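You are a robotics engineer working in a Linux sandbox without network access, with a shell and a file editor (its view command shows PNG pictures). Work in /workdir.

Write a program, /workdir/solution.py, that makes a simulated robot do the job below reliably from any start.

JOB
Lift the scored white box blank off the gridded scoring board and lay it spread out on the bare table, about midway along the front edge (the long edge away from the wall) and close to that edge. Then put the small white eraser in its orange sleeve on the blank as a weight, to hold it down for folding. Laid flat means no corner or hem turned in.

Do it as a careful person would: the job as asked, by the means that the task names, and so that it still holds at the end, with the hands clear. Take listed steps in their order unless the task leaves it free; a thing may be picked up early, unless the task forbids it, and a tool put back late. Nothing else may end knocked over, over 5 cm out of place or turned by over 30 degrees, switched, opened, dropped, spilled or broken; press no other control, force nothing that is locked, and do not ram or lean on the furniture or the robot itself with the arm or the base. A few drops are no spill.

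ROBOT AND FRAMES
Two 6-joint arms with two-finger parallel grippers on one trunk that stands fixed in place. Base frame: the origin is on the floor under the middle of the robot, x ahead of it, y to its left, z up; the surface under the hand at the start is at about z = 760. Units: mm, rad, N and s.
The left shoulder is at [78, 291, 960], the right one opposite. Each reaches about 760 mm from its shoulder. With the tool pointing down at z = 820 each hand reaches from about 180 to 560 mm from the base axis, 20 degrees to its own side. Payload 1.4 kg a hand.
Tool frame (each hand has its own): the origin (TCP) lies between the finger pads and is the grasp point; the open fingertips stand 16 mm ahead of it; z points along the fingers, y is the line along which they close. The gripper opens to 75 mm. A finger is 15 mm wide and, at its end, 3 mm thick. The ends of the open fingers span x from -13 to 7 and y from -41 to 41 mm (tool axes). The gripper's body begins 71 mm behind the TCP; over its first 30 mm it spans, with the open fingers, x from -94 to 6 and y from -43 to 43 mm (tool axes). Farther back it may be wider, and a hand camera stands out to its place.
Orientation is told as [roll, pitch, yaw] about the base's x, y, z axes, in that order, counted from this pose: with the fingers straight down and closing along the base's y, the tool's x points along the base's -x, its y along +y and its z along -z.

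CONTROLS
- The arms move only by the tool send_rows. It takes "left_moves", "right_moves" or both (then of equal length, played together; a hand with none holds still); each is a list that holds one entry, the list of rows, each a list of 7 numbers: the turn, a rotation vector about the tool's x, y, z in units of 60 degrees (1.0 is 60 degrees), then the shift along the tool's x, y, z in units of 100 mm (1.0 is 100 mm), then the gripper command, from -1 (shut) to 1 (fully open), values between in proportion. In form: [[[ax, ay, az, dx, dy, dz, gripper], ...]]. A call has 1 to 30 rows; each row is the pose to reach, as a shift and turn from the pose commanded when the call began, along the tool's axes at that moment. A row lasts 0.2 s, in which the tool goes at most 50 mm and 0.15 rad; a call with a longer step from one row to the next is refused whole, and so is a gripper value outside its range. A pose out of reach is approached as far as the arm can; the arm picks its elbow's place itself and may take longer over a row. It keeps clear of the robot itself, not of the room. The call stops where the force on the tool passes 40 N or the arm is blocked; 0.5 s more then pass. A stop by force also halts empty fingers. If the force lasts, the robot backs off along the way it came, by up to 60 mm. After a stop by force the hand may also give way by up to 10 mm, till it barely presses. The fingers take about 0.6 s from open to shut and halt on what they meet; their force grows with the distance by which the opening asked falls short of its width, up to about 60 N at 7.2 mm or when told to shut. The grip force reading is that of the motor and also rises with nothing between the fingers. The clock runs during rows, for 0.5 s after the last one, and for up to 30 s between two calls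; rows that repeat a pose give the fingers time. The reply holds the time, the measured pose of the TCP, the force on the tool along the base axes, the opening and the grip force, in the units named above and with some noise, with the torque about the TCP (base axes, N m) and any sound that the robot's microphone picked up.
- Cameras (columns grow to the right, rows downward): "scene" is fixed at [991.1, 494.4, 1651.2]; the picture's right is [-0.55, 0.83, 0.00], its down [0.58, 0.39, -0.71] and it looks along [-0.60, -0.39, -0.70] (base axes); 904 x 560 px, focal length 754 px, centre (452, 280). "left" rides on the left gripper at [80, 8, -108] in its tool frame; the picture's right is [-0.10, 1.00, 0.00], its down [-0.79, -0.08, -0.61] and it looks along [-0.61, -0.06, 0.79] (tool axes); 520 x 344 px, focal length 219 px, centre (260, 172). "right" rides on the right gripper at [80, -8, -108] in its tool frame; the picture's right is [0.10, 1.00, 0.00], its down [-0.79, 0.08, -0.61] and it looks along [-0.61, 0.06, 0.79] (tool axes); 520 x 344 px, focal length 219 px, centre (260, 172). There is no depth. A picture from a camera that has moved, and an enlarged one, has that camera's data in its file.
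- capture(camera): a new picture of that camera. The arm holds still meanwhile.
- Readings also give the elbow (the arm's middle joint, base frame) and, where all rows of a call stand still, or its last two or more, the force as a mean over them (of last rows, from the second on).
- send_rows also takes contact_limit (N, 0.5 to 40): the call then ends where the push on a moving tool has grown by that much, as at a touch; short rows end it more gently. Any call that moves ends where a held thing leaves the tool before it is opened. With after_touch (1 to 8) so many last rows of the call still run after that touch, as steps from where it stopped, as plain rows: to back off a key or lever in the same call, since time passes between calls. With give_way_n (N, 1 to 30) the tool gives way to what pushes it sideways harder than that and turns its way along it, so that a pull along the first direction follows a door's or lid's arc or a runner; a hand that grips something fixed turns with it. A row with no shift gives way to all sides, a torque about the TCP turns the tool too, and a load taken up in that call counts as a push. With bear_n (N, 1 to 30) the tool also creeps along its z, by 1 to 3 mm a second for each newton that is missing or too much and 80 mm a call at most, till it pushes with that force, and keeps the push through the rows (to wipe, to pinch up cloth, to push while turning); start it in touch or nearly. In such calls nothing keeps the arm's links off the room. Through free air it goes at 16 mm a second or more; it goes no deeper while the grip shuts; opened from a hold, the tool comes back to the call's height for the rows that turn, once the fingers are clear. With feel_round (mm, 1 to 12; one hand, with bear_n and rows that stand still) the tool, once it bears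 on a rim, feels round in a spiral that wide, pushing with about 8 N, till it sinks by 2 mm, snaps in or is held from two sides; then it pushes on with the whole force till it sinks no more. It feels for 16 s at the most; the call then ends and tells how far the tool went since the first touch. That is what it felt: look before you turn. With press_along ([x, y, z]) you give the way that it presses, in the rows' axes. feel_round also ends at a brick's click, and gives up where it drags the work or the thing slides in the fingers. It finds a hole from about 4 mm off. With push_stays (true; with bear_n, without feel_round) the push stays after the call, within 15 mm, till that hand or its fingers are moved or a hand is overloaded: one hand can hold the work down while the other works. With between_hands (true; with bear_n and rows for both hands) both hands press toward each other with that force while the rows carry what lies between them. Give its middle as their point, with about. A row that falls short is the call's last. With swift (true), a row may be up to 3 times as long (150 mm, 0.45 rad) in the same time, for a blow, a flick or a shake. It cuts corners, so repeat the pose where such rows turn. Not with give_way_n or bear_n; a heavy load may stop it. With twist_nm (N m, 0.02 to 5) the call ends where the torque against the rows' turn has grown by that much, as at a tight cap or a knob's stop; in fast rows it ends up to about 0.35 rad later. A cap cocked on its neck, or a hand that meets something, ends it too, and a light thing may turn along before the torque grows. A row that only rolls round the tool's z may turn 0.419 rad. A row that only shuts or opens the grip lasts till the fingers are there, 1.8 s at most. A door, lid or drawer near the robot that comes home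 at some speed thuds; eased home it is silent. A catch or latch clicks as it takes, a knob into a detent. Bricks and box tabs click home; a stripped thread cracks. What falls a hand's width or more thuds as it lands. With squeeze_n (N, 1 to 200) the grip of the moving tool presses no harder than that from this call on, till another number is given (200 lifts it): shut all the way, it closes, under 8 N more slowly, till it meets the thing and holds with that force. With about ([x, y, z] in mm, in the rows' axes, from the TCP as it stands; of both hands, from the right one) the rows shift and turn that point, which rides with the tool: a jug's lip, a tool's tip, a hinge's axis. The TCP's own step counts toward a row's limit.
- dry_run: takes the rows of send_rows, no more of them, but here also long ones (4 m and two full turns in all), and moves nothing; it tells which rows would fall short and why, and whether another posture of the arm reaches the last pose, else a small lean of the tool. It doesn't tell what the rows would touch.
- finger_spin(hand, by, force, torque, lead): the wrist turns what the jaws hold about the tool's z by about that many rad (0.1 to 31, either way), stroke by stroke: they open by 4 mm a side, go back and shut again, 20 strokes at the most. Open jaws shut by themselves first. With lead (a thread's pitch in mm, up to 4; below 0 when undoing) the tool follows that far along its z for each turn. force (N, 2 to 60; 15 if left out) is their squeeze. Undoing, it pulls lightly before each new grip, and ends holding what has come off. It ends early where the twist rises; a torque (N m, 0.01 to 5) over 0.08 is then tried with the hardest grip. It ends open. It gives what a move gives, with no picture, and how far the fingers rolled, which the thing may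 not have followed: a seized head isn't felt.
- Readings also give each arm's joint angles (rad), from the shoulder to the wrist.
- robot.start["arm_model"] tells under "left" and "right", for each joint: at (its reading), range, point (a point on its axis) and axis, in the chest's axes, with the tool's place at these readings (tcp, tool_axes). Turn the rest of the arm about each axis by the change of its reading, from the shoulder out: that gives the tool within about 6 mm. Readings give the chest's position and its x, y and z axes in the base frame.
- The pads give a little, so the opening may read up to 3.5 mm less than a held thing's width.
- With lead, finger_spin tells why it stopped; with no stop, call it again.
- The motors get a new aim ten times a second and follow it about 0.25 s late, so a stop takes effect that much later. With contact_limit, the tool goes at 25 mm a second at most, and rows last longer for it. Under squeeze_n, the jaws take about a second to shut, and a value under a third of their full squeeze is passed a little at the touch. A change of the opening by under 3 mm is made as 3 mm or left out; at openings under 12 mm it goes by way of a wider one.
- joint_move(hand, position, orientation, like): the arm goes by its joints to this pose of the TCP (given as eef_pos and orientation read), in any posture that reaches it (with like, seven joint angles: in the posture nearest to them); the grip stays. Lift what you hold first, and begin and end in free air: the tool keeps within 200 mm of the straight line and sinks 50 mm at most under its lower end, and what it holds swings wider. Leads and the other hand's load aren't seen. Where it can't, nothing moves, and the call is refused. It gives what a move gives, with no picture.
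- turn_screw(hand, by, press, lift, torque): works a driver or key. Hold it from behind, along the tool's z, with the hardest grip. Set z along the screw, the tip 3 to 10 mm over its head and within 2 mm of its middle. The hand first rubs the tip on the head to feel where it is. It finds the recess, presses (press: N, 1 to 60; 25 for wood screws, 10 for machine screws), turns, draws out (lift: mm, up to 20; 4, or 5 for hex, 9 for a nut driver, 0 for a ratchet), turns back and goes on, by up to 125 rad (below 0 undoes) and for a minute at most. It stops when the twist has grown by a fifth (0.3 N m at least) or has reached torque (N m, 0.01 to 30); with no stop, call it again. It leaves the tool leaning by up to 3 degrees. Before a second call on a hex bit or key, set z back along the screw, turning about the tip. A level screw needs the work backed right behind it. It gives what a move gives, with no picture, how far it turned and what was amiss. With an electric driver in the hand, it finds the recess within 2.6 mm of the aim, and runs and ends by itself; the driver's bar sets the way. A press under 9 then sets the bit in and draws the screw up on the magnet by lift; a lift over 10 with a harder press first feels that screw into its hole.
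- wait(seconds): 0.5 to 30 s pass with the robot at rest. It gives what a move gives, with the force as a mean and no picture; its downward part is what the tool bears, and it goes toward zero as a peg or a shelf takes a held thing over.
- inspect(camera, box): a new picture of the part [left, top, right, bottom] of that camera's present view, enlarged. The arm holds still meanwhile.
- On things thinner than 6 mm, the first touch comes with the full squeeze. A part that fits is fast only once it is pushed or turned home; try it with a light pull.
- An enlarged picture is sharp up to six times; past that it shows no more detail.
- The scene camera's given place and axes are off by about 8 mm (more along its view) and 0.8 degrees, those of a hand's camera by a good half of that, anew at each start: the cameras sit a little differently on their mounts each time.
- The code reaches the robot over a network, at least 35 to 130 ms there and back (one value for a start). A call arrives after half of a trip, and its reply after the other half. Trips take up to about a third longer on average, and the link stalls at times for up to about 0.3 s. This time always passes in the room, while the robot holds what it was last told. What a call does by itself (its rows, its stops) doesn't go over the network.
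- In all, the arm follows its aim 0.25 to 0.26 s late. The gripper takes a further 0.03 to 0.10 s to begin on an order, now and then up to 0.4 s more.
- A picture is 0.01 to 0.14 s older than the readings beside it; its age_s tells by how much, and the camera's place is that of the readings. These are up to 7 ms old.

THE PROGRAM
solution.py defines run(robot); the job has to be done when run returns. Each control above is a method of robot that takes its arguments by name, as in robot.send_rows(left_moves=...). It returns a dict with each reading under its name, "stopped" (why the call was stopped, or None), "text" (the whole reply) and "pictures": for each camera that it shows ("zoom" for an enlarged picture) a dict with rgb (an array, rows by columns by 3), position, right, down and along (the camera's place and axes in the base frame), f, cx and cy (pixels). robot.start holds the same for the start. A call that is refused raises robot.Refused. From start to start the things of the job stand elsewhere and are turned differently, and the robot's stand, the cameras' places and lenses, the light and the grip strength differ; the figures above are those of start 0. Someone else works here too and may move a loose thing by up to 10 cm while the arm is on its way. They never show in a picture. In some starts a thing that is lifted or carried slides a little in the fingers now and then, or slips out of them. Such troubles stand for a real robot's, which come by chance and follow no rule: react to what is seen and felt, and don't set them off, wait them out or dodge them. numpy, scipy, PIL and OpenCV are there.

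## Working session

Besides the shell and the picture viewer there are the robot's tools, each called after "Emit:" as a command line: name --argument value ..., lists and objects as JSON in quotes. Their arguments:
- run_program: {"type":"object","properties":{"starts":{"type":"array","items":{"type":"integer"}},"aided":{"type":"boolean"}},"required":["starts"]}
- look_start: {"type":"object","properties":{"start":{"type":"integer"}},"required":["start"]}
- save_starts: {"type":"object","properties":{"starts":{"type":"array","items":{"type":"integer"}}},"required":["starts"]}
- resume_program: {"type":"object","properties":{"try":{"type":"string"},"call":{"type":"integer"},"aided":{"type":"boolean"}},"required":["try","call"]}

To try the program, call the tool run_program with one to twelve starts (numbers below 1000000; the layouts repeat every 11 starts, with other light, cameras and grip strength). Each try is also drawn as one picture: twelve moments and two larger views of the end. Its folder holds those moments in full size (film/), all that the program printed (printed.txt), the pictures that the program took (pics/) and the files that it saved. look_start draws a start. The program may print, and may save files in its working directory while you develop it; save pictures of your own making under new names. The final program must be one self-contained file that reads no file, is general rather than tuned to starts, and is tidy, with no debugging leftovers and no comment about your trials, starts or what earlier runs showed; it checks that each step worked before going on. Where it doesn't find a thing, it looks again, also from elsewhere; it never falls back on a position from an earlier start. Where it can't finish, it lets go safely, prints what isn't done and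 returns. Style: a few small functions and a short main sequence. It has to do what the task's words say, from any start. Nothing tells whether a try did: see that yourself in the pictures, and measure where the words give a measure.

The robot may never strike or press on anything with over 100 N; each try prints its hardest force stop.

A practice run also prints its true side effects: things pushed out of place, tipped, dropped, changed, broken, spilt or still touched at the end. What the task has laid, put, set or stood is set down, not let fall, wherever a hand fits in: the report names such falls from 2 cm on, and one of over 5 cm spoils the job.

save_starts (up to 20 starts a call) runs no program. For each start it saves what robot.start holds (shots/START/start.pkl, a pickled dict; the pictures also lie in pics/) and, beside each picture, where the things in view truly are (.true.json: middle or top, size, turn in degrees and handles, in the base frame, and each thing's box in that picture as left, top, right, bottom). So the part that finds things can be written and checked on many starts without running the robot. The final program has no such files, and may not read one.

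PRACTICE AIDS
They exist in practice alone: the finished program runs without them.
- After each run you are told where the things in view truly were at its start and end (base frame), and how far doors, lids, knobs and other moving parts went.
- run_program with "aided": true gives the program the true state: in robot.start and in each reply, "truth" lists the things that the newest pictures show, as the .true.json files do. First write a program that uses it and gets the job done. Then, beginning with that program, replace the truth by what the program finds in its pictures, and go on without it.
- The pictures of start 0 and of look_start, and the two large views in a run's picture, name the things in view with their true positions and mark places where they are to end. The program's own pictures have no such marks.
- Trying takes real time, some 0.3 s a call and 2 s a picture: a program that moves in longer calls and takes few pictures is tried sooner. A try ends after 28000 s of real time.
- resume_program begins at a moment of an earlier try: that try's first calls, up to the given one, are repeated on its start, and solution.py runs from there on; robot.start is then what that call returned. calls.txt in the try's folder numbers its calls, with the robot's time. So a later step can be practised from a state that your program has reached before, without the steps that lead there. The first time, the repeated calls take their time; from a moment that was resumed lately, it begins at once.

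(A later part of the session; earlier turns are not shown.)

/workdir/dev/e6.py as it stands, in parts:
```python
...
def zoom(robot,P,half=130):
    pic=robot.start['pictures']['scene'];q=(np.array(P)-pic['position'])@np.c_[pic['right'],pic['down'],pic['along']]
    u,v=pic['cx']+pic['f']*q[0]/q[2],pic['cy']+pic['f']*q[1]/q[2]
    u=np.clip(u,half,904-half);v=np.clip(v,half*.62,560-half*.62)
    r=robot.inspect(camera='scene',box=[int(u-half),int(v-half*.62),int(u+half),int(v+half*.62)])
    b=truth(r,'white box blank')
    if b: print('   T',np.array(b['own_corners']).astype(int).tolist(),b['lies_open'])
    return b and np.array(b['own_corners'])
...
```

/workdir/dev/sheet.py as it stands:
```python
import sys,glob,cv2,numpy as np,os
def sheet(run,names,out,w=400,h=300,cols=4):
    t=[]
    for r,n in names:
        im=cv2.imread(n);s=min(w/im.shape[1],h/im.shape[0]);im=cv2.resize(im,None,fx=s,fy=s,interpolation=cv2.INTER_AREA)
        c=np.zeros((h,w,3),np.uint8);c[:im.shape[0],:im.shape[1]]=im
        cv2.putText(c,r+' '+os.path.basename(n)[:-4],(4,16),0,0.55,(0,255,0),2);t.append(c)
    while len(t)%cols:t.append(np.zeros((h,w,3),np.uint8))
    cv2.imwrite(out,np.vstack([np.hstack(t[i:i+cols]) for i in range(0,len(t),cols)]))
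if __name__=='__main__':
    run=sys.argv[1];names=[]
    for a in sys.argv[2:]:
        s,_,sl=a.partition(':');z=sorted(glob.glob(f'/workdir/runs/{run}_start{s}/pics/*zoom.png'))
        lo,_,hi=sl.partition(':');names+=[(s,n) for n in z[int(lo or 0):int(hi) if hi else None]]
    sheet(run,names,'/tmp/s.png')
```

```bash
cd /workdir; cmp solution.py dev/main_v5.py && echo final-in-place; for d in runs/025_start*; do echo ${d##*start} $(ls $d/pics | grep -c zoom.png); done | tr '\n' ';'; python - <<'E'
import sys,glob;sys.path.insert(0,'/workdir/dev')
from sheet import sheet
sheet('025',[(d.split('start')[-1],sorted(glob.glob(d+'/pics/*zoom.png'))[-1]) for d in sorted(glob.glob('/workdir/runs/025_start*'))],'/tmp/s.png',w=300,h=200,cols=4)
E
```

```text
final-in-place
10707 9;11808 9;12909 9;14010 9;3000 9;4101 10;5202 9;6303 9;7404 9;8505 9;9606 9;
```

View /tmp/s.png

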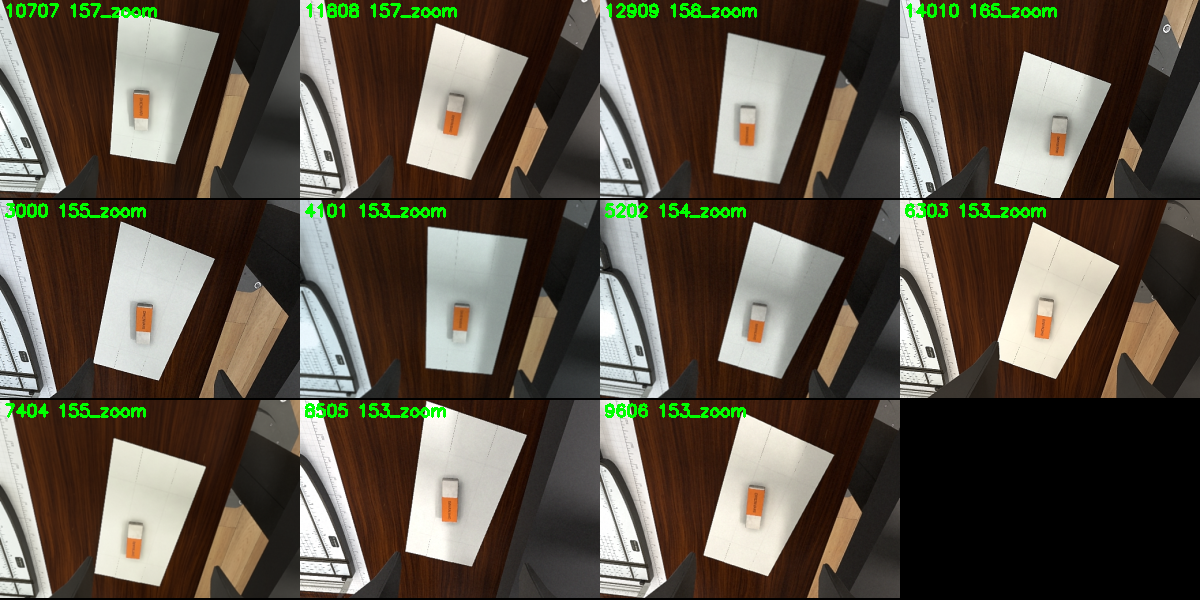

